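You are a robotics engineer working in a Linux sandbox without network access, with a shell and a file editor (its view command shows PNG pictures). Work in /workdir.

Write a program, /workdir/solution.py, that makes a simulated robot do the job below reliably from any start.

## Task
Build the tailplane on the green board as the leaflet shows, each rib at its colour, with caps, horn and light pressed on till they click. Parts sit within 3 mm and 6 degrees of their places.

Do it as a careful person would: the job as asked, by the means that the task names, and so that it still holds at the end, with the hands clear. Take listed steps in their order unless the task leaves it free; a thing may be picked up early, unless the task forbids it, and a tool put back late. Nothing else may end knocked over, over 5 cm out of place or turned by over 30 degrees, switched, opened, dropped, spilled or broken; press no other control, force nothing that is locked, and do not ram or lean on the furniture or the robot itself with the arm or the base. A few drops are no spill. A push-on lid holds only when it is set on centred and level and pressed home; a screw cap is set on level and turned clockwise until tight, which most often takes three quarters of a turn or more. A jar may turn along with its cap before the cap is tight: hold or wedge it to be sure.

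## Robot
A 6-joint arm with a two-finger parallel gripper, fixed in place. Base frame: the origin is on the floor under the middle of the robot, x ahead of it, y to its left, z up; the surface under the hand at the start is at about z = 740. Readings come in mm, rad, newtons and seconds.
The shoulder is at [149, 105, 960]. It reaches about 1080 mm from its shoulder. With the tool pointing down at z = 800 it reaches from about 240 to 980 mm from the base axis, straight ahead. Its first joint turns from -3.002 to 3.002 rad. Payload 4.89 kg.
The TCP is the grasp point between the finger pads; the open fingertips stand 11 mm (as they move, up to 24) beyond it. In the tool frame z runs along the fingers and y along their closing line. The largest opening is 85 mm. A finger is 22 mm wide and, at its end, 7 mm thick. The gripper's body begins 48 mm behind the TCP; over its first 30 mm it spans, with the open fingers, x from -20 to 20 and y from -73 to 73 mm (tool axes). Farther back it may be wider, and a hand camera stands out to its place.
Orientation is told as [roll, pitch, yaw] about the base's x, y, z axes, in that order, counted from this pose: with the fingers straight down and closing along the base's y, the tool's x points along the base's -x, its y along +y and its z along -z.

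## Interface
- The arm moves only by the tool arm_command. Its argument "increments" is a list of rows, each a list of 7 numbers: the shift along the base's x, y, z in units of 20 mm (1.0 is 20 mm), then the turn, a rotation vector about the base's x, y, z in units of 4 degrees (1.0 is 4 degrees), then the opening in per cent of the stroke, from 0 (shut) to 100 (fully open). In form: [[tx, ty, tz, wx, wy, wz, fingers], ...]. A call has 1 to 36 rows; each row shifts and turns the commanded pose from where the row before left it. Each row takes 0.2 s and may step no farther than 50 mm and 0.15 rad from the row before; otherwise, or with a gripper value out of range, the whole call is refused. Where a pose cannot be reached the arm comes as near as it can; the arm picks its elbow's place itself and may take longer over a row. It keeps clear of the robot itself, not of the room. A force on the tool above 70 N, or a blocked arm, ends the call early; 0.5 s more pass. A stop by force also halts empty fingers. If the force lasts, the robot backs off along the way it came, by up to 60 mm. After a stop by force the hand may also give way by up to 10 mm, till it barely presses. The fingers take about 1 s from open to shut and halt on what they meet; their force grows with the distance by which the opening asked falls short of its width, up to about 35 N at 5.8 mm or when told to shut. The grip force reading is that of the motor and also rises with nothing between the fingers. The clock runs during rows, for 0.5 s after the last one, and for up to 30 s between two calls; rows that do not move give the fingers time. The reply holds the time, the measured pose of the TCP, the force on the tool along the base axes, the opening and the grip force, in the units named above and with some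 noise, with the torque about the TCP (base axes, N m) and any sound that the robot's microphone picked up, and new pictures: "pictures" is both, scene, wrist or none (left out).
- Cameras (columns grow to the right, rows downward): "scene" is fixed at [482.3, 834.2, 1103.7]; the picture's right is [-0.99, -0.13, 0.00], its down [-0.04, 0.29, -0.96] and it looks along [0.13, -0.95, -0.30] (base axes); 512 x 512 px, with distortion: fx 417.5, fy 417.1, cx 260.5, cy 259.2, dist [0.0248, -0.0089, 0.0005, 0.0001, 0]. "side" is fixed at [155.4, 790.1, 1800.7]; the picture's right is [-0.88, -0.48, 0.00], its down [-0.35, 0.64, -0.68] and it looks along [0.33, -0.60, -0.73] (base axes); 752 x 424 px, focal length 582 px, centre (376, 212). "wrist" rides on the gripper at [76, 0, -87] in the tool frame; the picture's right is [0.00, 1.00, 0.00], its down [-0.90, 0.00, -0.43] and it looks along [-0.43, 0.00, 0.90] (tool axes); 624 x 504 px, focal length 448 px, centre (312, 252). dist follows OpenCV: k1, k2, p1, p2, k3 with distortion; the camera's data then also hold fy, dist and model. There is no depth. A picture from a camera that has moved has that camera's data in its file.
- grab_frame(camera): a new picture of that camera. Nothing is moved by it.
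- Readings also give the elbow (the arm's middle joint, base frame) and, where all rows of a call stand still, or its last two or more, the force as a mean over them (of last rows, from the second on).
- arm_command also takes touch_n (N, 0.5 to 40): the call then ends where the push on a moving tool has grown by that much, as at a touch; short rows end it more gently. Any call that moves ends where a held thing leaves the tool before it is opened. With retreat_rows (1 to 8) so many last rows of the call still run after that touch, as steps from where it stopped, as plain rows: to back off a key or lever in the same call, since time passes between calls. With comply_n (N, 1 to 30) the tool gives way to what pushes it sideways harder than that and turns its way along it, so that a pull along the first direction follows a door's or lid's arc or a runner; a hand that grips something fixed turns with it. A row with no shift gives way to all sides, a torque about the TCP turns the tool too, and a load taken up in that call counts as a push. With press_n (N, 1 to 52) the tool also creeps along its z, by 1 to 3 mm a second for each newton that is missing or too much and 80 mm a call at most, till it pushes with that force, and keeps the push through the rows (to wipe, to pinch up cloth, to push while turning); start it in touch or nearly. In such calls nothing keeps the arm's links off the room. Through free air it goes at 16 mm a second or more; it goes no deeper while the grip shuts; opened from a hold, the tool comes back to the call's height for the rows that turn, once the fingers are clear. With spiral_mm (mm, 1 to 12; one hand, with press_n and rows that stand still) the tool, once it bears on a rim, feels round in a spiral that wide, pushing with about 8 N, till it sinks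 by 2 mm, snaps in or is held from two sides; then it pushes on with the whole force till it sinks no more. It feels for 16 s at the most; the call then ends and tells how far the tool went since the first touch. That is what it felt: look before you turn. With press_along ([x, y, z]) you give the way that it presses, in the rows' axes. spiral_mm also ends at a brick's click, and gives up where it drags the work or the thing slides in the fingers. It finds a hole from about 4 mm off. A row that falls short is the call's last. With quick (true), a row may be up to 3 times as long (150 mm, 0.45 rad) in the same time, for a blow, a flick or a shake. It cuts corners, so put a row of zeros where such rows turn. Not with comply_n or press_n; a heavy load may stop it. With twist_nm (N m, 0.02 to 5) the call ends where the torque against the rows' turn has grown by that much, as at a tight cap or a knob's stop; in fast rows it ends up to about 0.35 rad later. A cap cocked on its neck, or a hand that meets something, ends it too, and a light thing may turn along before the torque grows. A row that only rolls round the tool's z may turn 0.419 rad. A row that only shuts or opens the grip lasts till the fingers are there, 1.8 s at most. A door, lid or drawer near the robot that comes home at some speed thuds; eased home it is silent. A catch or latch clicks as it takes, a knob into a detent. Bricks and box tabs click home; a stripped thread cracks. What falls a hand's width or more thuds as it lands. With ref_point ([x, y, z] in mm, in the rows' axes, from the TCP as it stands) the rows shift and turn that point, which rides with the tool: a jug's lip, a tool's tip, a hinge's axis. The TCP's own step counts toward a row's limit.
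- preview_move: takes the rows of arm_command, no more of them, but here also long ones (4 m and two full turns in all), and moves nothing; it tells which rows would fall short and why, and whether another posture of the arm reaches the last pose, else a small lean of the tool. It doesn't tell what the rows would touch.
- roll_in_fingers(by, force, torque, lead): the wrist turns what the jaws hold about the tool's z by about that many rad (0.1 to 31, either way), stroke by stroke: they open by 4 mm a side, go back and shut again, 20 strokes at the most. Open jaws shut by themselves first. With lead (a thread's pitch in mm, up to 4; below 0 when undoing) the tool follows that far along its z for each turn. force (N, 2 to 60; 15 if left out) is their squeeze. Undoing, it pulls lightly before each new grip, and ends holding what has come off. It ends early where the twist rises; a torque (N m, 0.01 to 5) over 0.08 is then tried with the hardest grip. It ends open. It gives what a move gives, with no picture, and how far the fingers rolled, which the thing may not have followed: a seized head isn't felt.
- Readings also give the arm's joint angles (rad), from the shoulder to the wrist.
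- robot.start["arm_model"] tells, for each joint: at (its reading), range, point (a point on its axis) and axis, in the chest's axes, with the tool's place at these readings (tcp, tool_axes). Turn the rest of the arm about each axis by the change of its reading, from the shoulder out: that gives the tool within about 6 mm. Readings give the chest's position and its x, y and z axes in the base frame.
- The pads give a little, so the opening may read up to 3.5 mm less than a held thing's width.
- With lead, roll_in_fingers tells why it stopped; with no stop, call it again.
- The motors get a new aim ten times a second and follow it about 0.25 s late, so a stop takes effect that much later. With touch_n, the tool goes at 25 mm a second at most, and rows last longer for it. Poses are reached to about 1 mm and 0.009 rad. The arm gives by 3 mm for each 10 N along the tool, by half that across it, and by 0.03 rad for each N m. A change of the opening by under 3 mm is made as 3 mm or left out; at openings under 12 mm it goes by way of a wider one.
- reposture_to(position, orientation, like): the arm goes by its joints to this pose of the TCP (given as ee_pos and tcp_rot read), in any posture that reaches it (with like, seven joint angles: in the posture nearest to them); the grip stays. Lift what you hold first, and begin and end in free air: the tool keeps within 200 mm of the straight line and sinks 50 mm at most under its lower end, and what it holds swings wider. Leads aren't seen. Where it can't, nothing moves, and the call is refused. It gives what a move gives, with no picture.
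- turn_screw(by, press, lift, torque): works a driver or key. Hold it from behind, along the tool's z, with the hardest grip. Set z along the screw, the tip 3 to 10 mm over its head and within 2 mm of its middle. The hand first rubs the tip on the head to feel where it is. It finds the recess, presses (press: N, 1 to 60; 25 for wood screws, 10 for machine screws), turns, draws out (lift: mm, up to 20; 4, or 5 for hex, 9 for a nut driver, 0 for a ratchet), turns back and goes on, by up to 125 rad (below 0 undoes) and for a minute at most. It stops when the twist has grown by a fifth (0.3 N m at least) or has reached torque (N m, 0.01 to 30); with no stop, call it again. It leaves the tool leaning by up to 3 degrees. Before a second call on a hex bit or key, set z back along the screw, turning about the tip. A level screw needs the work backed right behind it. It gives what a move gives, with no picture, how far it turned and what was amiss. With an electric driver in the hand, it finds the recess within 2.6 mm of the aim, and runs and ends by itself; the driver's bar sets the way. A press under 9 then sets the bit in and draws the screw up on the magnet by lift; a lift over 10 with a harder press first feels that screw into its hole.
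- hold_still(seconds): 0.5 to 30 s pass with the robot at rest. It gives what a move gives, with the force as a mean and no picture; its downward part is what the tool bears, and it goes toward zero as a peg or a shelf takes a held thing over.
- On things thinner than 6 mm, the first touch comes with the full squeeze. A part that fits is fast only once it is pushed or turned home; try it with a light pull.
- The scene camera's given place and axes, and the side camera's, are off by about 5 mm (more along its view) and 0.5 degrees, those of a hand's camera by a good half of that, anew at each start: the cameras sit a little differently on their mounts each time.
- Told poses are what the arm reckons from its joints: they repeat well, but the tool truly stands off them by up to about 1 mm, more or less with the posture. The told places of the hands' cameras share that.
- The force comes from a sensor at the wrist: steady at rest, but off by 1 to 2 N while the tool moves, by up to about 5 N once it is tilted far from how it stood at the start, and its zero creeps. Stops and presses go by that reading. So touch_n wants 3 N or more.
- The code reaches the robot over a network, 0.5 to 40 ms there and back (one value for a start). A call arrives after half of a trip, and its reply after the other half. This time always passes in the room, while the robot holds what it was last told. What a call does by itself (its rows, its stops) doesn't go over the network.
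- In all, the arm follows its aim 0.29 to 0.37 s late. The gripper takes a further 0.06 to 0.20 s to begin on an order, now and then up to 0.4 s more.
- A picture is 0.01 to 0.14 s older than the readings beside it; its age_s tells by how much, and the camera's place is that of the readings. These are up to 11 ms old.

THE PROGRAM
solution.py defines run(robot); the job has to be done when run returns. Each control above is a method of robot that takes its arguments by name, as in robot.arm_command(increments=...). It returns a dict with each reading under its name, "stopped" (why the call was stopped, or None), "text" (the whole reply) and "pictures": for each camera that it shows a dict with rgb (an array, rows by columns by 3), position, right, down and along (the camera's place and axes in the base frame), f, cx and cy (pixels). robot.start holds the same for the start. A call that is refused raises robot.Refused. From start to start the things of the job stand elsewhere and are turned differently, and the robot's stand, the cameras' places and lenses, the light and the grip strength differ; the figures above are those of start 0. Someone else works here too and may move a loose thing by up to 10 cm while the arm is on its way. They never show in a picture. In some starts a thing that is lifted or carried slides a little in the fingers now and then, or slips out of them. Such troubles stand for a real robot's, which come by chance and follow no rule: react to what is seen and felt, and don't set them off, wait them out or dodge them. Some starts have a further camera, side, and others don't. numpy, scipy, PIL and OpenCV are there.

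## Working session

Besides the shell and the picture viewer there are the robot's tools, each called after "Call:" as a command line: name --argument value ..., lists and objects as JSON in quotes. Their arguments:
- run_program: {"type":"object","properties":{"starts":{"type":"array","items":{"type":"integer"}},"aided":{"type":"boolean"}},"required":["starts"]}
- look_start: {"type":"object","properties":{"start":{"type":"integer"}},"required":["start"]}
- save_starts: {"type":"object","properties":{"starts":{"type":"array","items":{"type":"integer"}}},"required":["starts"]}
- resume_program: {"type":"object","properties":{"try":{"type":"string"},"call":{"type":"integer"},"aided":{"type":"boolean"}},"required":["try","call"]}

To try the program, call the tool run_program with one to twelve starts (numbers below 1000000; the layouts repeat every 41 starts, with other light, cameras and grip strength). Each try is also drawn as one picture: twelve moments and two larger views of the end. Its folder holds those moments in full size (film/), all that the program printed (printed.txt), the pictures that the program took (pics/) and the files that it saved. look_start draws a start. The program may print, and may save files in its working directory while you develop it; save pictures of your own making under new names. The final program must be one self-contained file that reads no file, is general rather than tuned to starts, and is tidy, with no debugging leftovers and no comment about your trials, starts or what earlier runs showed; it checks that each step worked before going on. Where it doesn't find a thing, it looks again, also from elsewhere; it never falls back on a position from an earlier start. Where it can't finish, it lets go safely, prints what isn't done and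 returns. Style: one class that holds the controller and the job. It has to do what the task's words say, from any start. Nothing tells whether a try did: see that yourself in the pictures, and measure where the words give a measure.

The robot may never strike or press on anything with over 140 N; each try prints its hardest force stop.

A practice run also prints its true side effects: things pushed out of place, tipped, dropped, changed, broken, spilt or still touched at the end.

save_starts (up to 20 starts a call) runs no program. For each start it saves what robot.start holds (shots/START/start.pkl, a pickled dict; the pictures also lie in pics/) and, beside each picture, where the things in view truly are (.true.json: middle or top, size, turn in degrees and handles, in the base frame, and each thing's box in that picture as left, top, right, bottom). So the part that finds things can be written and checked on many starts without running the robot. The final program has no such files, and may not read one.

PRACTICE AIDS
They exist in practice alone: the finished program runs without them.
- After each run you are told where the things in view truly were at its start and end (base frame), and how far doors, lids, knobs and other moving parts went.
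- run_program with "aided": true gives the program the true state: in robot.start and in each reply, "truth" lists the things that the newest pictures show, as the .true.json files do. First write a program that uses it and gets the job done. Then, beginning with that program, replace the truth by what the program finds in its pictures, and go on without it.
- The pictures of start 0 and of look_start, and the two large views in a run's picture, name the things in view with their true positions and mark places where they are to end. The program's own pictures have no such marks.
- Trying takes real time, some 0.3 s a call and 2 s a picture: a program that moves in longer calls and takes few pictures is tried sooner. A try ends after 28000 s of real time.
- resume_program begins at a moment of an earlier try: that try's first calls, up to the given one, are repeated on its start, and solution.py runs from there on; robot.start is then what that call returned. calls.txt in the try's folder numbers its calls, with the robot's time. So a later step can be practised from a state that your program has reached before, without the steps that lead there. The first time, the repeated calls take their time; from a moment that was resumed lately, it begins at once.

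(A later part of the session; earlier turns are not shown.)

View /tmp/m.png

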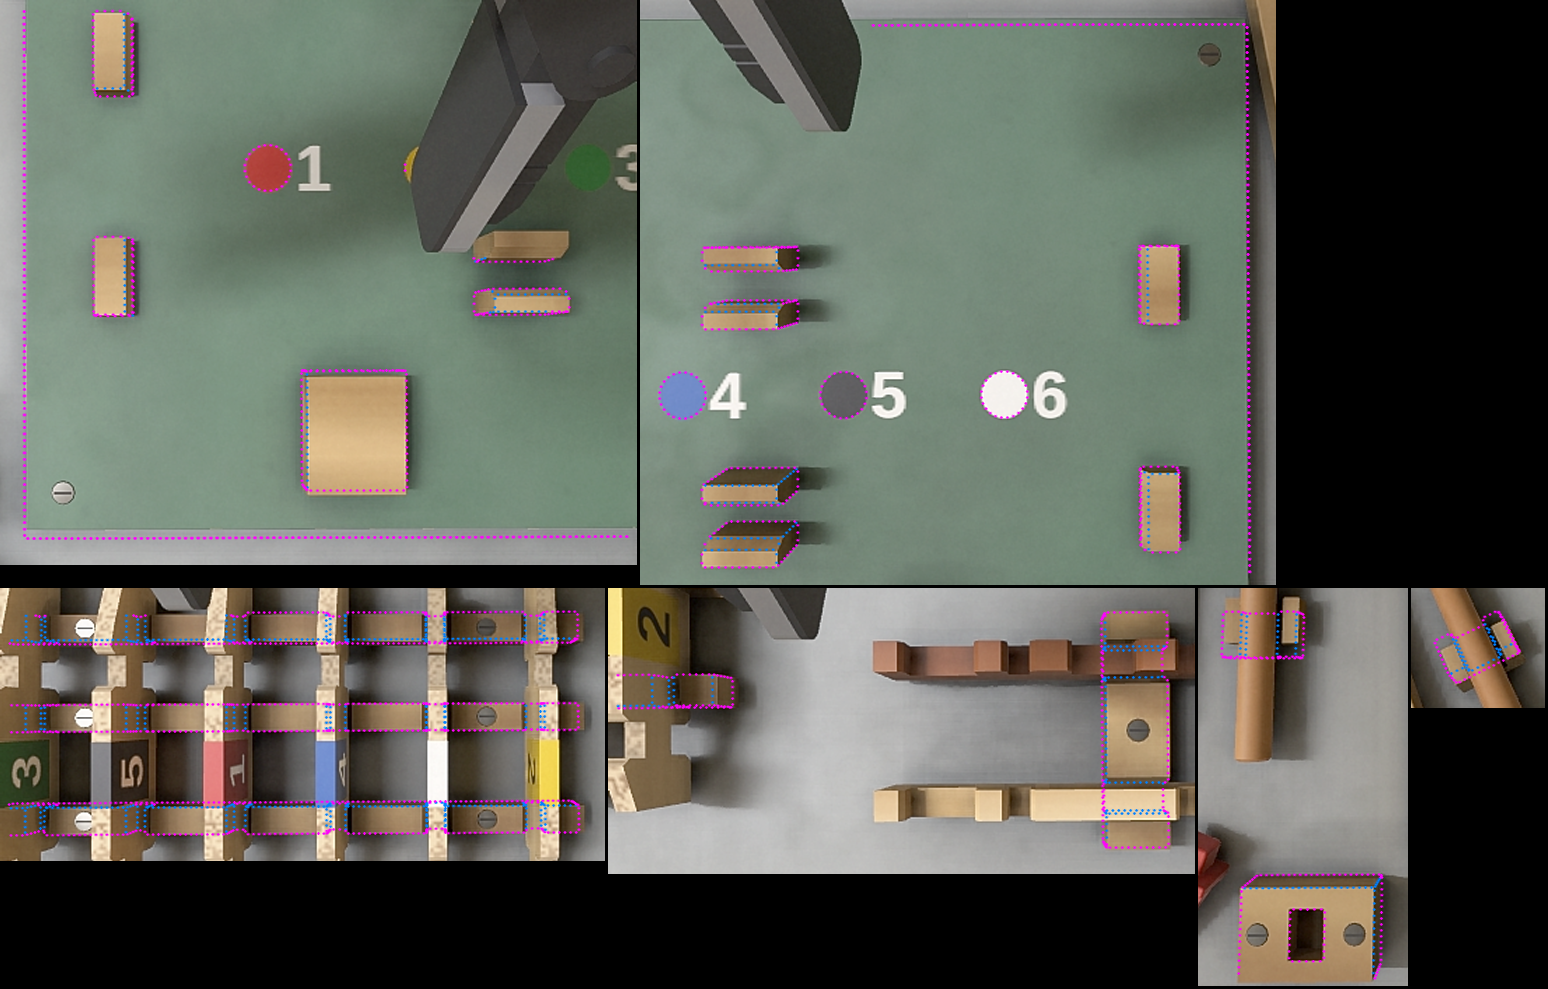

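```bash
cd /workdir; ls -la . src dev runs; cat src/a_head.py; cat src/b_shapes.py
```

```text
.:
total 40
drwxr-xr-x  8 agent agent 4096 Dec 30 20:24 .
drwxr-xr-x 22 root  root  4096 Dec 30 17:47 ..
drwxr-xr-x  2 agent agent 4096 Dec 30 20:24 dev
drwxr-xr-x  2 agent agent 4096 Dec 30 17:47 pics
drwxr-xr-x  6 agent agent 4096 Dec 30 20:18 runs
drwxr-xr-x 30 agent agent 4096 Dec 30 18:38 shots
-rw-r--r--  1 agent agent 4226 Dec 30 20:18 solution.py
drwxr-xr-x  2 agent agent 4096 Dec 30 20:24 src
drwxr-xr-x  3 agent agent 4096 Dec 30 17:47 start0

dev:
total 52
drwxr-xr-x 2 agent agent 4096 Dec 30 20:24 .
drwxr-xr-x 8 agent agent 4096 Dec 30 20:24 ..
-rw-r--r-- 1 agent agent 2809 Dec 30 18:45 base.py
-rw-r--r-- 1 agent agent 2113 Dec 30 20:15 cal0.py
-rw-r--r-- 1 agent agent  503 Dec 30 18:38 e1.py
-rw-r--r-- 1 agent agent 1446 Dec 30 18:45 e2.py
-rw-r--r-- 1 agent agent 1417 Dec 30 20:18 e3.py
-rw-r--r-- 1 agent agent  176 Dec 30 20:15 h0.npy
-rw-r--r-- 1 agent agent 1252 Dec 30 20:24 lib.py
-rw-r--r-- 1 agent agent 1161 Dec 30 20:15 meas.py
-rw-r--r-- 1 agent agent  812 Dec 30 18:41 rect.py
-rw-r--r-- 1 agent agent 1273 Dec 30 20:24 t1.py
-rw-r--r-- 1 agent agent 1508 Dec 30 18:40 truth.py

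runs:
total 24
drwxr-xr-x 6 agent agent 4096 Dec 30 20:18 .
drwxr-xr-x 8 agent agent 4096 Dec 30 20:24 ..
drwxr-xr-x 4 agent agent 4096 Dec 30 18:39 003_start0
drwxr-xr-x 4 agent agent 4096 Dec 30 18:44 004_start0
drwxr-xr-x 4 agent agent 4096 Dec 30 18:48 005_start0
drwxr-xr-x 4 agent agent 4096 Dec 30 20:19 006_start2

src:
total 40
drwxr-xr-x 2 agent agent  4096 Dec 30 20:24 .
drwxr-xr-x 8 agent agent  4096 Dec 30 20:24 ..
-rw-r--r-- 1 agent agent  1771 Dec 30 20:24 a_head.py
-rw-r--r-- 1 agent agent 11303 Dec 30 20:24 b_shapes.py
-rw-r--r-- 1 agent agent 13006 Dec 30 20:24 c_vision.py
"""Builds the tailplane on the green board, in the order of the leaflet.

Every part is a small solid model.  The models are matched to the pictures of the wrist camera
to find the parts, to measure how they sit in the fingers and to check that they are in place.
Lengths are in mm and poses are 4 x 4 matrices in the robot's base frame.  The jig frame has its
origin on the board between the dots: x runs from root to tip, y towards the nose, z up.
"""
import itertools
from dataclasses import dataclass, field

import cv2
import numpy as np
from scipy.spatial.transform import Rotation

X, Y, Z = np.eye(3)


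# ---------------------------------------------------------------- poses

def turn(axis, degrees):
    return Rotation.from_rotvec(np.radians(degrees) * np.asarray(axis, float)).as_matrix()


def pose(xyz=(0, 0, 0), yaw=0.0, rot=None):
    out = np.eye(4)
    out[:3, :3] = turn(Z, yaw) if rot is None else rot
    out[:3, 3] = xyz
    return out


def inv(t):
    return pose(-t[:3, :3].T @ t[:3, 3], rot=t[:3, :3].T)


def apply(t, points):
    return np.asarray(points, float) @ t[:3, :3].T + t[:3, 3]


def shifted(t, by):
    return pose(t[:3, 3] + by, rot=t[:3, :3])


def twist(x):
    """The pose for a shift x[:3] and a rotation vector x[3:] in degrees."""
    return pose(x[:3], rot=turn(x[3:6], 1.0))


def untwist(t):
    return np.r_[t[:3, 3], np.degrees(Rotation.from_matrix(t[:3, :3]).as_rotvec())]


def unit(v):
    return v / (np.linalg.norm(v, axis=-1, keepdims=True) + 1e-12)


def heading(v):
    return np.degrees(np.arctan2(v[1], v[0]))


def wrap(degrees):
    return (degrees + 180.0) % 360.0 - 180.0


def lean(t):
    """The angle between a tool's z and straight down."""
    return np.degrees(np.arccos(np.clip(-t[2, 2], -1, 1)))


# ---------------------------------------------------------------- solid models

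# Typical sRGB colour of each material, where the bench top is a neutral grey.
PAINT = {
    "bench": (150, 150, 150), "board": (88, 125, 100), "wood": (200, 165, 115),
    "brown": (145, 85, 62), "orange": (190, 125, 78), "red": (200, 60, 58),
    "yellow": (215, 178, 50), "green": (55, 145, 70), "blue": (50, 90, 180),
    "black": (42, 42, 44), "white": (235, 235, 232), "steel": (130, 130, 130),
    "hole": (60, 55, 45),
}
MATERIALS = list(PAINT)


class Shape:
    """Flat faces, with points along their edges for matching and on them for clearances."""

    def __init__(self, spacing=2.5):
        self.spacing = spacing
        self.faces = []
        self._edges = []

    def loft(self, rings, material, smooth=False):
        """A solid through rings of equally many corners."""
        rings = np.asarray(rings, float)
        count, n = rings.shape[:2]
        corners = rings.reshape(-1, 3)
        loops = [list(range(n))[::-1], list(range((count - 1) * n, count * n))]
        loops += [[k * n + i, k * n + (i + 1) % n, (k + 1) * n + (i + 1) % n, (k + 1) * n + i]
                  for k in range(count - 1) for i in range(n)]
        areas = [np.cross(corners[f], np.roll(corners[f], -1, 0)).sum(0) for f in loops]
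        outward = np.sign(sum(a @ corners[f[0]] for a, f in zip(areas, loops)))
        sides = {}
        for loop, area in zip(loops, areas):
            normal = unit(area * outward)
            self.faces.append((corners[loop], normal, MATERIALS.index(material)))
            for pair in zip(loop, loop[1:] + loop[:1]):
                sides.setdefault(tuple(sorted(pair)), []).append(normal)
        for (a, b), (n1, n2) in sides.items():
            self._edges.append((corners[a], corners[b], n1, n2, not smooth and n1 @ n2 < 0.9))
        return self

    def prism(self, outline, axis, low, high, material):
        """An outline in the two other axes, drawn out along an axis."""
        outline = np.asarray(outline, float)
        return self.loft([np.insert(outline, axis, at, axis=1) for at in (low, high)], material)

    def box(self, xs, ys, zs, material):
        outline = [(xs[0], ys[0]), (xs[1], ys[0]), (xs[1], ys[1]), (xs[0], ys[1])]
        return self.prism(outline, 2, *zs, material)

    def lathe(self, profile, material, centre=(0, 0), axis=2):
        """A round solid; the profile lists (radius, height)."""
        rings = [np.insert(circle(centre, radius), axis, at, axis=1) for radius, at in profile]
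        return self.loft(rings, material, smooth=True)

    def mark(self, outline, axis, at, side, material):
        """A patch of colour on a face that looks along an axis."""
        corners = np.insert(np.asarray(outline, float), axis, at + 0.05 * side, axis=1)
        normal = np.eye(3)[axis] * side
        self.faces.append((corners, normal, MATERIALS.index(material)))
        self._edges += [(a, b, normal, normal, True)
                        for a, b in zip(corners, np.roll(corners, -1, 0))]
        return self

    def done(self):
        rows = []
        for a, b, n1, n2, sharp in self._edges:
            length = np.linalg.norm(b - a)
            count = max(1, int(length / (0.8 * self.spacing)))
            rows += [np.r_[a + (b - a) * (i + 0.5) / count, unit(b - a), n1, n2, length / count, sharp]
                     for i in range(count)]
        rows = np.array(rows)
        self.points, self.tangents, self.side1, self.side2 = np.split(rows[:, :12], 4, axis=1)
        self.lengths, self.sharp = rows[:, 12], rows[:, 13] > 0
        self.corners = np.vstack([f[0] for f in self.faces])
        self.starts = np.cumsum([0] + [len(f[0]) for f in self.faces])
        self.normals = np.array([f[1] for f in self.faces])
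        self.low, self.high = self.corners.min(0), self.corners.max(0)
        self.middle = (self.low + self.high) / 2
        skin = np.vstack([self.corners, self.points] + [self._cover(*f[:2]) for f in self.faces])
        cells = np.round(skin / (0.7 * self.spacing)).astype(int)
        self.skin = skin[np.unique(cells, axis=0, return_index=True)[1]]
        return self

    def _cover(self, corners, normal):
        along = unit(corners[1] - corners[0])
        axes = np.array([along, np.cross(normal, along)])
        flat = (corners - corners[0]) @ axes.T / self.spacing
        low = flat.min(0)
        grid = np.zeros(np.ceil(flat.max(0) - low).astype(int)[::-1] + 1, np.uint8)
        cv2.fillPoly(grid, [np.round((flat - low) * 16).astype(np.int32)], 1, shift=4)
        inner = cv2.erode(grid, np.ones((3, 3)), borderValue=0)
        return corners[0] + (np.argwhere(inner)[:, ::-1] + low) * self.spacing @ axes


def circle(centre, radius, sides=24):
    angles = np.arange(sides) * 2 * np.pi / sides
    return np.asarray(centre) + radius * np.c_[np.cos(angles), np.sin(angles)]


def oblong(xs, ys):
    return [(xs[0], ys[0]), (xs[1], ys[0]), (xs[1], ys[1]), (xs[0], ys[1])]


def notch(centre, width, mouth, floor):
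    """The corners of a chamfered notch, from left to right."""
    half, chamfer = width / 2, mouth + 3 * np.sign(floor - mouth)
    left = [(centre - half - 2, mouth), (centre - half, chamfer), (centre - half, floor)]
    return left + [(2 * centre - x, z) for x, z in left[::-1]]


BENCH_Z = -12.0
SPAR_Y = 35.0
RIB_X = [-127.5 + 51 * i for i in range(6)]
RIB_COLOURS = ["red", "yellow", "green", "blue", "black", "white"]
RIB_NOSE = [97.3 - 5.2 * i for i in range(6)]
BLOCK_X, HINGE_X, HINGE_Y = 151.0, 102.0, -86.0
LAMP_PIN = (8.0, -28.0)
SOCKET = (-51.0, -2.0)
UNDERSIDE = [(-56, 0)] + notch(-SPAR_Y, 9.8, 0, 11) + notch(SPAR_Y, 9.8, 0, 11)


def spar_shape(material, hinged):
    cuts = [(x, 6.8, 17) for x in RIB_X] + [(s * BLOCK_X, 20.8, 17) for s in (-1, 1)]
    cuts += [(s * HINGE_X, 18.8, 18) for s in (-1, 1) if hinged]
    top = [p for x, width, floor in sorted(cuts) for p in notch(x, width, 28, floor)]
    outline = [(-170, 0), (-170, 28)] + top + [(170, 28), (170, 0)]
    return Shape().prism(outline, 1, -4.5, 4.5, material).done()


def rib_shape(nose, colour):
    top = [(-56, 28)] + notch(-SPAR_Y, 10.8, 34, 24) + notch(SPAR_Y, 10.8, 34, 24)
    top += [(nose + dx, z) for dx, z in ((-9, 24), (-6.5, 20), (-6.5, 8), (6.5, 8), (6.5, 14),
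                                         (8.5, 17), (11.5, 17), (11.5, 6), (5.5, 0))]
    shape = Shape().prism(UNDERSIDE + top[::-1], 1, -3, 3, "wood")
    shape.mark(oblong((-11, 11), (-3, 3)), 2, 34, 1, colour)
    for side in (-1, 1):
        shape.mark(oblong((-11, 11), (6, 34)), 1, 3 * side, side, colour)
    return shape.done()


def block_shape(nose):
    top = [(nose - 6, 0), (nose, 8), (nose, 17), (nose - 9, 26), (50, 34), (-42, 34), (-56, 28)]
    return Shape().prism(UNDERSIDE + top, 1, -10, 10, "wood")


def tip_shape():
    fairing = [(-56, -21), (-50, -30), (-32, -38), (-8, -41), (22, -40), (52, -35), (68, -28),
               (75.5, -21)]
    shape = block_shape(80.6).prism(fairing, 2, 0, 30, "red")
    shape.box((-54.5, 65.5), (-21, -10), (24, 30), "red")
    return shape.lathe([(3.5, 30), (3.5, 38), (2.2, 40)], "steel", LAMP_PIN).done()


def bracket_shape():
    outline = [(-65, 0)] + notch(0, 9.8, 0, 8)
    outline += [(11, 0), (11, 18), (-18, 18), (-21, 15), (-21, 6), (-65, 6)]
    shape = Shape().prism(outline, 1, -9, 9, "white")
    return shape.lathe([(3.5, 6), (3.5, 25), (2, 28)], "white", (HINGE_Y + SPAR_Y, 0)).done()


def elevator_shape():
    outline = [(-150, 23), (150, 23), (150, 8.5), (147, -5.5), (135, -16.5), (110, -22), (-150, -30)]
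    shape = Shape().prism(outline, 2, 0, 12, "yellow")
    holes = [circle((s * HINGE_X, 0), 4.3) for s in (-1, 1)]
    holes.append(np.array(oblong((-5.4, 5.4), (-7.9, 7.9))) + SOCKET)
    for hole in holes:
        shape.mark(hole, 2, 12, 1, "hole").mark(hole, 2, 0, -1, "hole")
    return shape.done()


def dome_shape(radius, height, crown, material):
    arc = np.radians([0, 22, 45, 67, 84])
    profile = [(radius * np.cos(a), height - crown + crown * np.sin(a)) for a in arc]
    return Shape(1.5).lathe([(radius, 0)] + profile, material).done()


def horn_shape():
    shape = Shape(1.5).box((-7.5, 7.5), (-5, 5), (-10, 0), "red")
    shape.box((-12, 12), (-9, 9), (0, 4), "red")
    return shape.prism([(-11, 4), (11, 4), (4.5, 30), (-4.5, 30)], 1, -3.5, 3.5, "red").done()


def board_shape():
    shape = Shape().box((-205, 205), (-117.5, 117.5), (BENCH_Z, 0), "wood")
    shape.mark(oblong((-205, 205), (-117.5, 117.5)), 2, 0, 1, "board")
    for x, colour in zip(RIB_X, RIB_COLOURS):
        shape.mark(circle((x, 0), 7.4), 2, 0.05, 1, colour)
    for sx in (-1, 1):
        shape.box((sx * HINGE_X - 15, sx * HINGE_X + 15), (-100.5, -64.5), (0, 10), "wood")
        for y in (-SPAR_Y, SPAR_Y):
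            stop = [(sx * x, z) for x, z in ((170.4, 0), (182, 0), (182, 6), (172.4, 6), (170.4, 3))]
            shape.prism(stop, 1, y - 12, y + 12, "wood")
            for sy in (-1, 1):
                cleat = [(y + sy * d, z) for d, z in ((4.9, 0), (12, 0), (12, 14), (6.9, 14), (4.9, 11))]
                shape.prism(cleat, 0, sx * 51 - 11, sx * 51 + 11, "wood")
    return shape.done()


RACK_X, RACK_Y, RACK_Z = [-243.0 - 37 * i for i in range(6)], -155.0, BENCH_Z + 4
STAND_Y = (-210.0, -166.0)
CRADLE = (331.0, -15.0)
HOLDER = (352.0, -210.0, 3.0)


def holders_shape():
    """The rib rack, the spar stands, the rod's cradles and the horn's holder."""
    shape = Shape()

    def comb(ends, slots, width, height):
        cuts = [p for c in sorted(slots) for p in ((c - width / 2, height), (c - width / 2, 4),
                                                   (c + width / 2, 4), (c + width / 2, height))]
        outline = [(ends[0], 0), (ends[0], height)] + cuts + [(ends[1], height), (ends[1], 0)]
        return np.array(outline) + (0, BENCH_Z)

    for y in (-19, 19, 53):
        shape.prism(comb((-444, -227), RACK_X, 7, 13), 1, RACK_Y + y - 5, RACK_Y + y + 5, "wood")
    for x in (-90, 90):
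        shape.prism(comb((-226, -150), STAND_Y, 10, 13), 0, x - 10, x + 10, "wood")
    for y in (-95, 95):
        shape.prism(comb((CRADLE[0] - 13, CRADLE[0] + 13), CRADLE[:1], 13, 9), 1,
                    CRADLE[1] + y - 8, CRADLE[1] + y + 8, "wood")
    x, y, z = HOLDER
    shape.box((x - 22, x + 22), (y - 15, y + 15), (BENCH_Z, z), "wood")
    return shape.mark(oblong((x - 5.7, x + 5.7), (y - 8.2, y + 8.2)), 2, z, 1, "hole").done()


def leaflet_shape():
    """A card that leans back on a folded foot; the origin is the middle of its lower edge."""
    return Shape(8).prism([(0, 0), (205, 260), (205, 0)], 0, -230, 230, "white").done()


def room_shape():
    """Room to keep out of: the tool chest and what stands on the next bench."""
    shape = Shape(12).box((510, 950), (-1000, -355), (0, 228), "red")
    shape.box((570, 950), (-1000, -540), (228, 300), "red")
    shape.box((-552, -502), (-215, -15), (BENCH_Z, 60), "wood")
    shape.box((-538, -516), (-105, -30), (60, 165), "wood")
    shape.box((-548, -502), (70, 130), (BENCH_Z, 105), "white")
    shape.box((-545, -507), (8, 48), (BENCH_Z, 45), "red")
    shape.box((-800, -570), (-230, 80), (BENCH_Z, 50), "wood")
    return shape.prism([(205, BENCH_Z), (410, 250), (410, BENCH_Z)], 0, -800, -485, "white").done()
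```

```bash
cd /workdir; cat src/c_vision.py; cat dev/lib.py dev/t1.py dev/base.py dev/truth.py
```

```text
# ---------------------------------------------------------------- pictures

def tones(rgb):
    """Log brightness and two colour differences that shading leaves nearly unchanged."""
    r, g, b = np.moveaxis(np.asarray(rgb, np.float32), -1, 0)
    level = (r + g + b) / 3 + 12
    return np.stack([np.log(level), (r - g) / level, ((r + g) / 2 - b) / level], -1)


TONES = tones(list(PAINT.values()))
BENCH, BLACK, WHITE, STEEL, HOLE = (MATERIALS.index(m) for m in
                                    ("bench", "black", "white", "steel", "hole"))
NOBODY, HAND, SELF = -1, -2, -3


class Canvas:
    """A depth picture of solid models, with the material and the owner of each pixel."""

    def __init__(self, view, base=None):
        self.view = view
        if base is None:
            self.nearness = np.zeros(view.size, np.float32)
            self.material = np.full(view.size, BENCH, np.int8)
            self.owner = np.full(view.size, NOBODY, np.int8)
        else:
            self.nearness, self.material, self.owner = (
                base.nearness.copy(), base.material.copy(), base.owner.copy())

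    def draw(self, shape, place, owner):
        """Draws a shape whose pose in the camera's frame is place."""
        view, (height, width) = self.view, self.view.size
        corners = apply(place, shape.corners)
        normals = shape.normals @ place[:3, :3].T
        offsets = np.einsum("ij,ij->i", normals, corners[shape.starts[:-1]])
        pixels = view.pixels(corners)
        for i in np.flatnonzero(offsets < -1e-3):
            span = slice(shape.starts[i], shape.starts[i + 1])
            outline = pixels[span]
            if corners[span, 2].min() < 15:
                outline = view.pixels(self._clip(corners[span], 15))
                if len(outline) < 3:
                    continue
            x0, y0 = np.maximum(np.floor(outline.min(0)), 0).astype(int)
            x1, y1 = np.minimum(np.ceil(outline.max(0)) + 1, (width, height)).astype(int)
            if x1 <= x0 or y1 <= y0:
                continue
            inside = np.zeros((y1 - y0, x1 - x0), np.uint8)
            cv2.fillPoly(inside, [np.round((outline - (x0, y0)) * 16).astype(np.int32)], 1, shift=4)
            a, b, c = normals[i] / offsets[i]
            nearness = np.minimum(a * view.xs[x0:x1] + b * view.ys[y0:y1, None] + c,
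                                  1 / max(corners[span, 2].min(), 15))
            window = np.s_[y0:y1, x0:x1]
            front = (inside > 0) & (nearness > self.nearness[window])
            self.nearness[window][front] = nearness[front]
            self.material[window][front] = shape.faces[i][2]
            self.owner[window][front] = owner
        return self

    @staticmethod
    def _clip(corners, depth):
        kept = []
        for a, b in zip(corners, np.roll(corners, -1, 0)):
            if a[2] >= depth:
                kept.append(a)
            if (a[2] >= depth) != (b[2] >= depth):
                kept.append(a + (b - a) * (depth - a[2]) / (b[2] - a[2]))
        return np.array(kept).reshape(-1, 3)


class View:
    """One picture with its camera; tool and opening are those of the hand at that moment."""

    def __init__(self, picture, tool=None, opening=None):
        self.rgb = picture["rgb"]
        self.size = self.rgb.shape[:2]
        self.focal = np.array([picture["f"], picture.get("fy", picture["f"])])
        self.centre = np.array([picture["cx"], picture["cy"]]) - 0.5
        self.xs = ((np.arange(self.size[1]) - self.centre[0]) / self.focal[0]).astype(np.float32)
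        self.ys = ((np.arange(self.size[0]) - self.centre[1]) / self.focal[1]).astype(np.float32)
        if picture.get("dist") is not None:
            matrix = np.array([[self.focal[0], 0, self.centre[0]],
                               [0, self.focal[1], self.centre[1]], [0, 0, 1]])
            self.rgb = cv2.undistort(np.ascontiguousarray(self.rgb), matrix,
                                     np.asarray(picture["dist"], float))
        axes = np.array([picture[k] for k in ("right", "down", "along")], float).T
        self.told = pose(picture["position"], rot=Rotation.from_matrix(axes).as_matrix())
        self.camera, self.tool, self.opening = self.told, tool, opening
        self.hand = np.zeros(self.size, bool)
        self.balance(np.ones(3))

    def balance(self, gains):
        self.tones = tones(self.rgb * np.asarray(gains, np.float32))
        self._slopes = {}

    def pixels(self, points):
        """The pixels of points that are given in the camera's frame."""
        return points[..., :2] / np.maximum(points[..., 2:], 1.0) * self.focal + self.centre

    def project(self, points):
        return self.pixels(apply(inv(self.camera), points))

    def ground(self, height):
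        """Where the ray of each pixel meets a level plane."""
        rays = np.dstack([*np.meshgrid(self.xs, self.ys), np.ones(self.size)]) @ self.camera[:3, :3].T
        steps = (height - self.camera[2, 3]) / np.minimum(rays[..., 2:], -1e-3)
        return self.camera[:3, 3] + rays * steps

    def slopes(self, scale):
        """The tones' gradients along the columns and rows, as heights of steps."""
        if scale not in self._slopes:
            blurred = cv2.GaussianBlur(self.tones, (0, 0), 0.7 * scale)
            gain = 1.75 * np.hypot(0.7 * scale, 0.9) / 8
            self._slopes[scale] = [cv2.Sobel(blurred, cv2.CV_32F, *d, scale=gain)
                                   for d in ((1, 0), (0, 1))]
        return self._slopes[scale]


def sample(image, pixels, border=0):
    maps = pixels.astype(np.float32)
    return cv2.remap(image, maps[..., 0], maps[..., 1], cv2.INTER_LINEAR, borderValue=border)


def ramp(value, zero, one):
    return np.clip((value - zero) / (one - zero), 0, 1)


class Outline:
    """The edge points of a shape that a view should show, and the step expected at each."""

    def __init__(self, view, shape, place, backdrop, most=500):
        self.view = view
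        self.canvas = canvas = Canvas(view, backdrop).draw(shape, place, SELF)
        points = apply(place, shape.points)
        rays = unit(points)
        facing = [np.einsum("ij,ij->i", n @ place[:3, :3].T, rays) for n in (shape.side1, shape.side2)]
        rim = (facing[0] < 0) != (facing[1] < 0)
        crease = shape.sharp & (np.maximum(*facing) < 0)
        pixels = view.pixels(points)
        within = np.all((pixels > 5) & (pixels < np.array(view.size[::-1]) - 6), axis=1)
        ids = np.flatnonzero((rim | crease) & within & (points[:, 2] > 20))
        col, row = np.round(pixels[ids]).astype(int).T
        farthest = cv2.erode(canvas.nearness, np.ones((3, 3)))[row, col]
        ids = ids[(farthest * (points[ids, 2] - 0.6) < 1) & ~view.hand[row, col]]
        along = view.pixels(points[ids] + 0.5 * shape.tangents[ids] @ place[:3, :3].T) - pixels[ids]
        extent = 2 * np.linalg.norm(along, axis=1) * shape.lengths[ids]
        if len(ids) > most:
            keep = np.random.default_rng(0).choice(len(ids), most, replace=False)
            ids, along, extent = ids[keep], along[keep], extent[keep] * len(ids) / most
        self.points = shape.points[ids]
        self.pixels = pixels[ids]
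        self.along = unit(along)
        self.across = self.along[:, ::-1] * (1, -1)
        ahead, behind = (canvas.material[tuple(np.round(self.pixels + s * self.across).astype(int).T[::-1])]
                         for s in (2.0, -2.0))
        step = TONES[ahead] - TONES[behind]
        strength = np.linalg.norm(step[:, 1:], axis=1)
        self.coloured = ramp(strength, 0.1, 0.25) * (ahead != HOLE) * (behind != HOLE)
        self.colour_step = unit(step[:, 1:])
        dark = np.isin(ahead, (BLACK, HOLE)) != np.isin(behind, (BLACK, HOLE))
        self.bright_step = np.sign(step[:, 0]) * dark
        self.distinct = (ahead != behind)
        self.weights = np.minimum(extent, 30) * np.where(self.distinct, 1.0, 0.35)

    def response(self, offsets, scale):
        """How much the picture looks like each edge at the given offsets from it."""
        gx, gy = (sample(g, self.pixels[:, None] + offsets) for g in self.view.slopes(scale))
        slope = gx * self.across[:, None, :1] + gy * self.across[:, None, 1:]
        colour = np.maximum(np.einsum("ijk,ik->ij", slope[..., 1:], self.colour_step), 0)
        sign = self.bright_step[:, None]
        bright = np.where(sign == 0, np.abs(slope[..., 0]), np.maximum(slope[..., 0] * sign, 0))
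        share = self.coloured[:, None]
        return share * colour * 2.0 + (1 - 0.8 * share) * bright

    def measure(self, reach):
        """The offset of the likeliest edge across each point, and how strong that edge is."""
        steps = np.arange(-reach - 0.5, reach + 0.51, 0.5)
        line = steps[None, :, None] * self.across[:, None]
        profile = np.mean([self.response(line + s * self.along[:, None], 1) for s in (-1, 0, 1)], 0)
        left, mid, right = profile[:, :-2], profile[:, 1:-1], profile[:, 2:]
        peaks = (mid >= left) & (mid > right)
        merit = peaks * mid / (mid + 0.15) * np.exp(-0.5 * (steps[1:-1] / (0.6 * reach)) ** 2)
        best = np.arange(len(profile)), merit.argmax(1)
        bend = np.minimum(left[best] - 2 * mid[best] + right[best], -1e-6)
        fine = np.clip(0.5 * (left[best] - right[best]) / bend, -1, 1)
        return steps[1:-1][best[1]] + 0.5 * fine, ramp(mid[best], 0.02, 0.12) * peaks[best]


@dataclass
class Match:
    """Fitted parameters, their uncertainty, and the share of the edges that the pictures bear out."""
    x: np.ndarray
    spread: np.ndarray
    support: float
    extent: float
    outlines: list


def align(shape, scenes, place, sigma, search=None, start=None, rounds=3):
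    """Fits the parameters x of a shape's pose to the edges in some views.

    scenes lists (view, canvas of everything else); place(x, view) is the shape's pose in the
    camera's frame; sigma is how far each parameter may be expected from zero; search maps up to
    three parameters to the range that is combed through first.
    """
    sigma = np.asarray(sigma, float)
    x = np.zeros(len(sigma)) if start is None else np.array(start, float)

    def trace(most):
        found = [Outline(view, shape, place(x, view), backdrop, most) for view, backdrop in scenes]
        return [o for o in found if len(o.points) > 3]

    def motion(outline):
        """The pixels of an outline at x and their derivatives."""
        at = [outline.view.pixels(apply(place(x + d, outline.view), outline.points))
              for d in np.vstack([np.zeros(len(x)), 0.01 * np.eye(len(x))])]
        return at[0], np.stack([(p - at[0]) / 0.01 for p in at[1:]], -1)

    keys, ranges = list(search or {}), np.array(list((search or {}).values()), float)
    while keys:
        outlines = trace(400 // len(scenes))
        if not outlines:
            break
        slopes = [motion(o)[1][..., keys] for o in outlines]
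        rates = np.percentile(np.linalg.norm(np.vstack(slopes), axis=1), 85, axis=0) + 1e-6
        scale = int(2 ** np.clip(np.ceil(np.log2((rates * ranges).max() / 9)), 0, 3))
        counts = np.clip(np.ceil(rates * ranges / scale), 1, 12).astype(int)
        trials = np.array(list(itertools.product(
            *[np.linspace(-r, r, 2 * n + 1) for r, n in zip(ranges, counts)])), np.float32)
        cells = np.mgrid[-16:17, -16:17].reshape(2, -1).T[:, ::-1]
        score = np.zeros(len(trials))
        for outline, slope in zip(outlines, slopes):
            patch = outline.response(scale * cells[None], scale)
            patch = patch / (patch + 0.2)
            moves = np.clip(np.rint(slope.astype(np.float32) @ trials.T / scale), -16, 16).astype(int) + 16
            score += outline.weights @ np.take_along_axis(patch, moves[:, 1] * 33 + moves[:, 0], 1)
        x[keys] += trials[np.argmax(score * (1 - 0.01 * np.square(trials / ranges).sum(1)))]
        if scale == 1:
            break
        ranges = np.minimum(ranges, 2.0 * ranges / counts)

    spread, support, extent, outlines = sigma, 0.0, 0.0, []
    for reach in [3.0] * (rounds - 2) + [2.0, 1.5]:
        outlines = trace(500)
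        if not outlines:
            break
        offsets, strength = map(np.concatenate, zip(*[o.measure(reach) for o in outlines]))
        slope = np.vstack([np.einsum("ij,ijk->ik", o.across, motion(o)[1]) for o in outlines])
        weights = np.concatenate([o.weights for o in outlines])
        step = np.zeros(len(x))
        for _ in range(6):
            miss = offsets - slope @ step
            trust = 0.1 * weights * strength / (1 + (miss / (0.4 * reach)) ** 2) ** 2
            normal = slope.T @ (slope * trust[:, None]) + np.diag(sigma ** -2)
            step = np.linalg.solve(normal, slope.T @ (trust * offsets) - x / sigma ** 2)
        x = x + step
        spread, extent = np.sqrt(np.diag(np.linalg.inv(normal))), weights.sum()
        support = weights @ (strength * ramp(np.abs(miss), 1.4, 0.7)) / extent
    return Match(x, spread, support, extent, outlines)


import glob,pickle,time
exec(''.join(open(f).read() for f in sorted(glob.glob('/workdir/src/*.py'))))
def overlay(view,items,zoom=2,crop=True,gain=1.3,pad=25):
    im=np.clip(255*(view.rgb[...,::-1]/255.)**(1/gain),0,255).astype(np.uint8)
    im=cv2.resize(im,None,fx=zoom,fy=zoom,interpolation=cv2.INTER_CUBIC); allp=[]
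    for o in items:
        for p,d in zip(o.pixels,o.distinct):
            q=(p+0.5)*zoom-0.5; allp.append(q)
            cv2.circle(im,tuple(np.round(q*16).astype(int).tolist()),12,(255,0,255) if d else (255,128,0),-1,cv2.LINE_AA,4)
    if crop and allp:
        a=np.maximum(np.min(allp,0)-pad,0).astype(int); b=(np.max(allp,0)+pad).astype(int); im=im[a[1]:b[1],a[0]:b[0]]
    return im[::-1,::-1].copy()
def sheet(ims,width=1800,name='/tmp/m.png'):
    rows=[[]]
    for i in ims:
        if rows[-1] and sum(j.shape[1]+3 for j in rows[-1])+i.shape[1]>width: rows.append([])
        rows[-1].append(i)
    R=[]
    for r in rows:
        h=max(i.shape[0] for i in r); R.append(np.hstack([np.pad(i,((0,h-i.shape[0]+3),(0,3),(0,0))) for i in r]))
    w=max(r.shape[1] for r in R)
    cv2.imwrite(name,np.vstack([np.pad(r,((0,0),(0,w-r.shape[1]),(0,0))) for r in R]))
np.set_printoptions(precision=2,suppress=True,linewidth=150)
from lib import *
S=pickle.load(open('/workdir/runs/005_start0/shots.pkl','rb'))+pickle.load(open('/workdir/runs/004_start0/shots.pkl','rb'))[:14]
h=np.load('h0.npy'); h[3:]=np.degrees(h[3:])
def V(k):
    v=View(S[k]); v.camera=v.told@twist(h); v.hand[320:,:165]=True; v.hand[320:,460:]=True; return v
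jig=pose((705,-100,752),-90)
def fit(shape,T,ks,sig=(3,3,.01,.01,.01,3),search={0:3,1:3,5:2},others=()):
    sc=[]
    for k in ks:
        v=V(k); c=Canvas(v)
        for s,t in others: c.draw(s,inv(v.camera)@t,1)
        sc.append((v,c))
    t0=time.time()
    m=align(shape,sc,lambda x,v:inv(v.camera)@T@twist(x),sig,search)
    T2=T@twist(m.x); d=untwist(inv(jig)@T2)
    print(d,'sup %.2f'%m.support,m.spread,'%.2fs'%(time.time()-t0))
    return T2,[Outline(v,shape,inv(v.camera)@T2,c,3000) for v,c in sc]
if __name__=='__main__':
    t0=time.time(); B=board_shape(); Hs=holders_shape(); print(time.time()-t0,len(B.skin),len(B.points))
    ims=[]
    T,o=fit(B,jig,[0,1,2,44,45,46,47,48,49]); ims+=[overlay(o[k].view,[o[k]],1.4) for k in (3,8)]
    for k in (14,3,27):
        v=V(k); ims.append(overlay(v,[Outline(v,Hs,inv(v.camera)@jig,Canvas(v),3000)],1.4))
    v=V(28); ims.append(overlay(v,[Outline(v,Hs,inv(v.camera)@jig,Canvas(v),3000)],1.4))
    sheet(ims)
import numpy as np, cv2, pickle
from scipy.spatial.transform import Rotation as Rot
R0=np.diag([-1.,1.,-1.])
CAM_T=np.array([76.,0,-87])
CAM_R=np.array([[0,1,0],[-0.903,0,-0.4295],[-0.4295,0,0.903]]).T
def Rz(a): return Rot.from_euler('z',a).as_matrix()
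def Ry(a): return Rot.from_euler('y',a).as_matrix()
def Rx(a): return Rot.from_euler('x',a).as_matrix()
def ik(p,R):
    z=R[:,2]; W=np.array(p)-242.2*z-[60,0,960]
    d=np.hypot(*W[:2])
    if d<140: return None
    q1=np.arctan2(W[1],W[0])-np.arcsin(134/d)
    t=np.array([-np.sin(q1),np.cos(q1),0]); n=np.cross(z,t); n/=np.linalg.norm(n)
    w=W-100*n-134*t; r=w@[np.cos(q1),np.sin(q1),0]
    q7=np.arctan2(np.cross(-n,R[:,0])@z,-n@R[:,0])
    return q1,r,np.hypot(r,w[2]),q7
class B:
    def __init__(s,robot):
        s.r=robot; s.g=100.; s.shots=[]; s.note(robot.start)
    def note(s,r):
        s.last=r; s.p=np.array(r['ee_pos'],float); s.R=Rot.from_euler('xyz',r['tcp_rot']).as_matrix()@R0
    def move(s,p,R=None,g=None,step=45,astep=0.14,hold=0,**kw):
        R=s.R if R is None else R
        if g is not None: s.g=g
        d=np.array(p,float)-s.p; w=Rot.from_matrix(R@s.R.T).as_rotvec()
        n=int(max(1,np.ceil(np.linalg.norm(d)/step),np.ceil(np.linalg.norm(w)/astep)))
        rows=[[*(d/n/20),*(np.degrees(w)/n/4),s.g]]*n+[[0,0,0,0,0,0,s.g]]*hold
        rows=[[float(x) for x in r] for r in rows]
        while rows:
            s.note(s.r.arm_command(increments=rows[:36],**kw)); rows=rows[36:]
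            if s.last['stopped']: print('STOP',s.last['stopped']); break
        s.err=(s.p-p).round(1),np.degrees(Rot.from_matrix(s.R@R.T).as_rotvec()).round(2)
        return s.last
    def shot(s,tag=''):
        r=s.r.grab_frame(camera='wrist'); c=r['pictures']['wrist']; c['tag']=tag; c['ee']=s.last['ee_pos']; c['rot']=s.last['tcp_rot']; c['truth']=r.get('truth'); c['width']=s.last['width']; s.shots.append(c); return c
    def save(s,name='shots.pkl'): pickle.dump(s.shots,open(name,'wb'))
    def W(s,u,v,z): return np.array([705+v,-100-u,z])
    def L(b,u,v,z,d,tilt,yaw,tag,fine=0):
        t=np.radians(tilt); y=np.radians(yaw)
        R=Rz(y)@Ry(-(t-0.444))@R0
        p=b.W(u,v,z)-R@CAM_R[:,2]*d-R@CAM_T
        k=ik(p,R)
        if k is None or k[1]<170 or k[2]>810 or abs(k[3])>3: print('skip',tag,k); return
        if np.linalg.norm(p-b.p)>120 or np.linalg.norm(Rot.from_matrix(R@b.R.T).as_rotvec())>0.3:
            b.move([*b.p[:2],max(b.p[2],880)])
            y0=Rot.from_matrix(b.R@R0.T).as_euler('xyz')[2]
            if abs(y0-y)>1.5: b.move([620,(b.p[1]+p[1])/2,930],Rz((y+y0)/2)@R0)
            b.move([*p[:2],max(p[2],880)],R)
        b.move(p,R,hold=2); o=[b.err]
        for i in range(fine): b.move(p,R,hold=1); o.append(b.err)
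        print(len(b.shots),tag,*[f'{a}{c}' for a,c in o])
        b.shot(tag)
import json,glob,pickle,numpy as np
def things(s):
    seen={}
    for f in sorted(glob.glob(f'/workdir/shots/{s}/pics/*.true.json')):
        for t in json.load(open(f))['things']:
            seen[(t['name'],tuple(t['centre']))]=t
    return list(seen.values())
def frame(s):
    """bench frame: origin board centre, u along span (root->tip), v chordwise (away from robot)"""
    T=things(s)
    off={'hinge spar':(0,-166),'main spar':(0,-210),'red rib':(-354,-129),'green rib':(-428,-134),'white rib':(-280,-141)}
    c=[]
    for t in T:
        if t['name'] in off:
            a=np.radians(t['yaw']); u=np.array([np.cos(a),np.sin(a)]); v=np.array([-u[1],u[0]])
            o=off[t['name']]
            c.append([*(np.array(t['centre'][:2])-u*o[0]-v*o[1]),t['yaw']])
    return np.median(c,0)
if __name__=='__main__':
  for s in range(28):
    f=frame(s); a=np.radians(f[2]); u=np.array([np.cos(a),np.sin(a)]); v=np.array([-u[1],u[0]])
    p=pickle.load(open(f'/workdir/shots/{s}/start.pkl','rb'))
    print('==',s,f.round(),p['ee_pos'],p['tcp_rot'],list(p['pictures']),p['joint angles'])
    o=[]
    for t in things(s):
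        d=np.array(t['centre'][:2])-f[:2]
        o.append('%s(%d,%d,%d;%d%s)'%(t['name'][:7],d@u,d@v,t['centre'][2],(t['yaw']-f[2]+180)%360-180,' T%d'%t['tilt'] if t['tilt'] else ''))
    print(' '.join(x for x in o if not any(x.startswith(k) for k in ['red rib(-35','yellow (-24','green r(-42','blue ri(-31','black r(-39','white r(-28','white r(-27']) or not x.endswith(';0)')))
```

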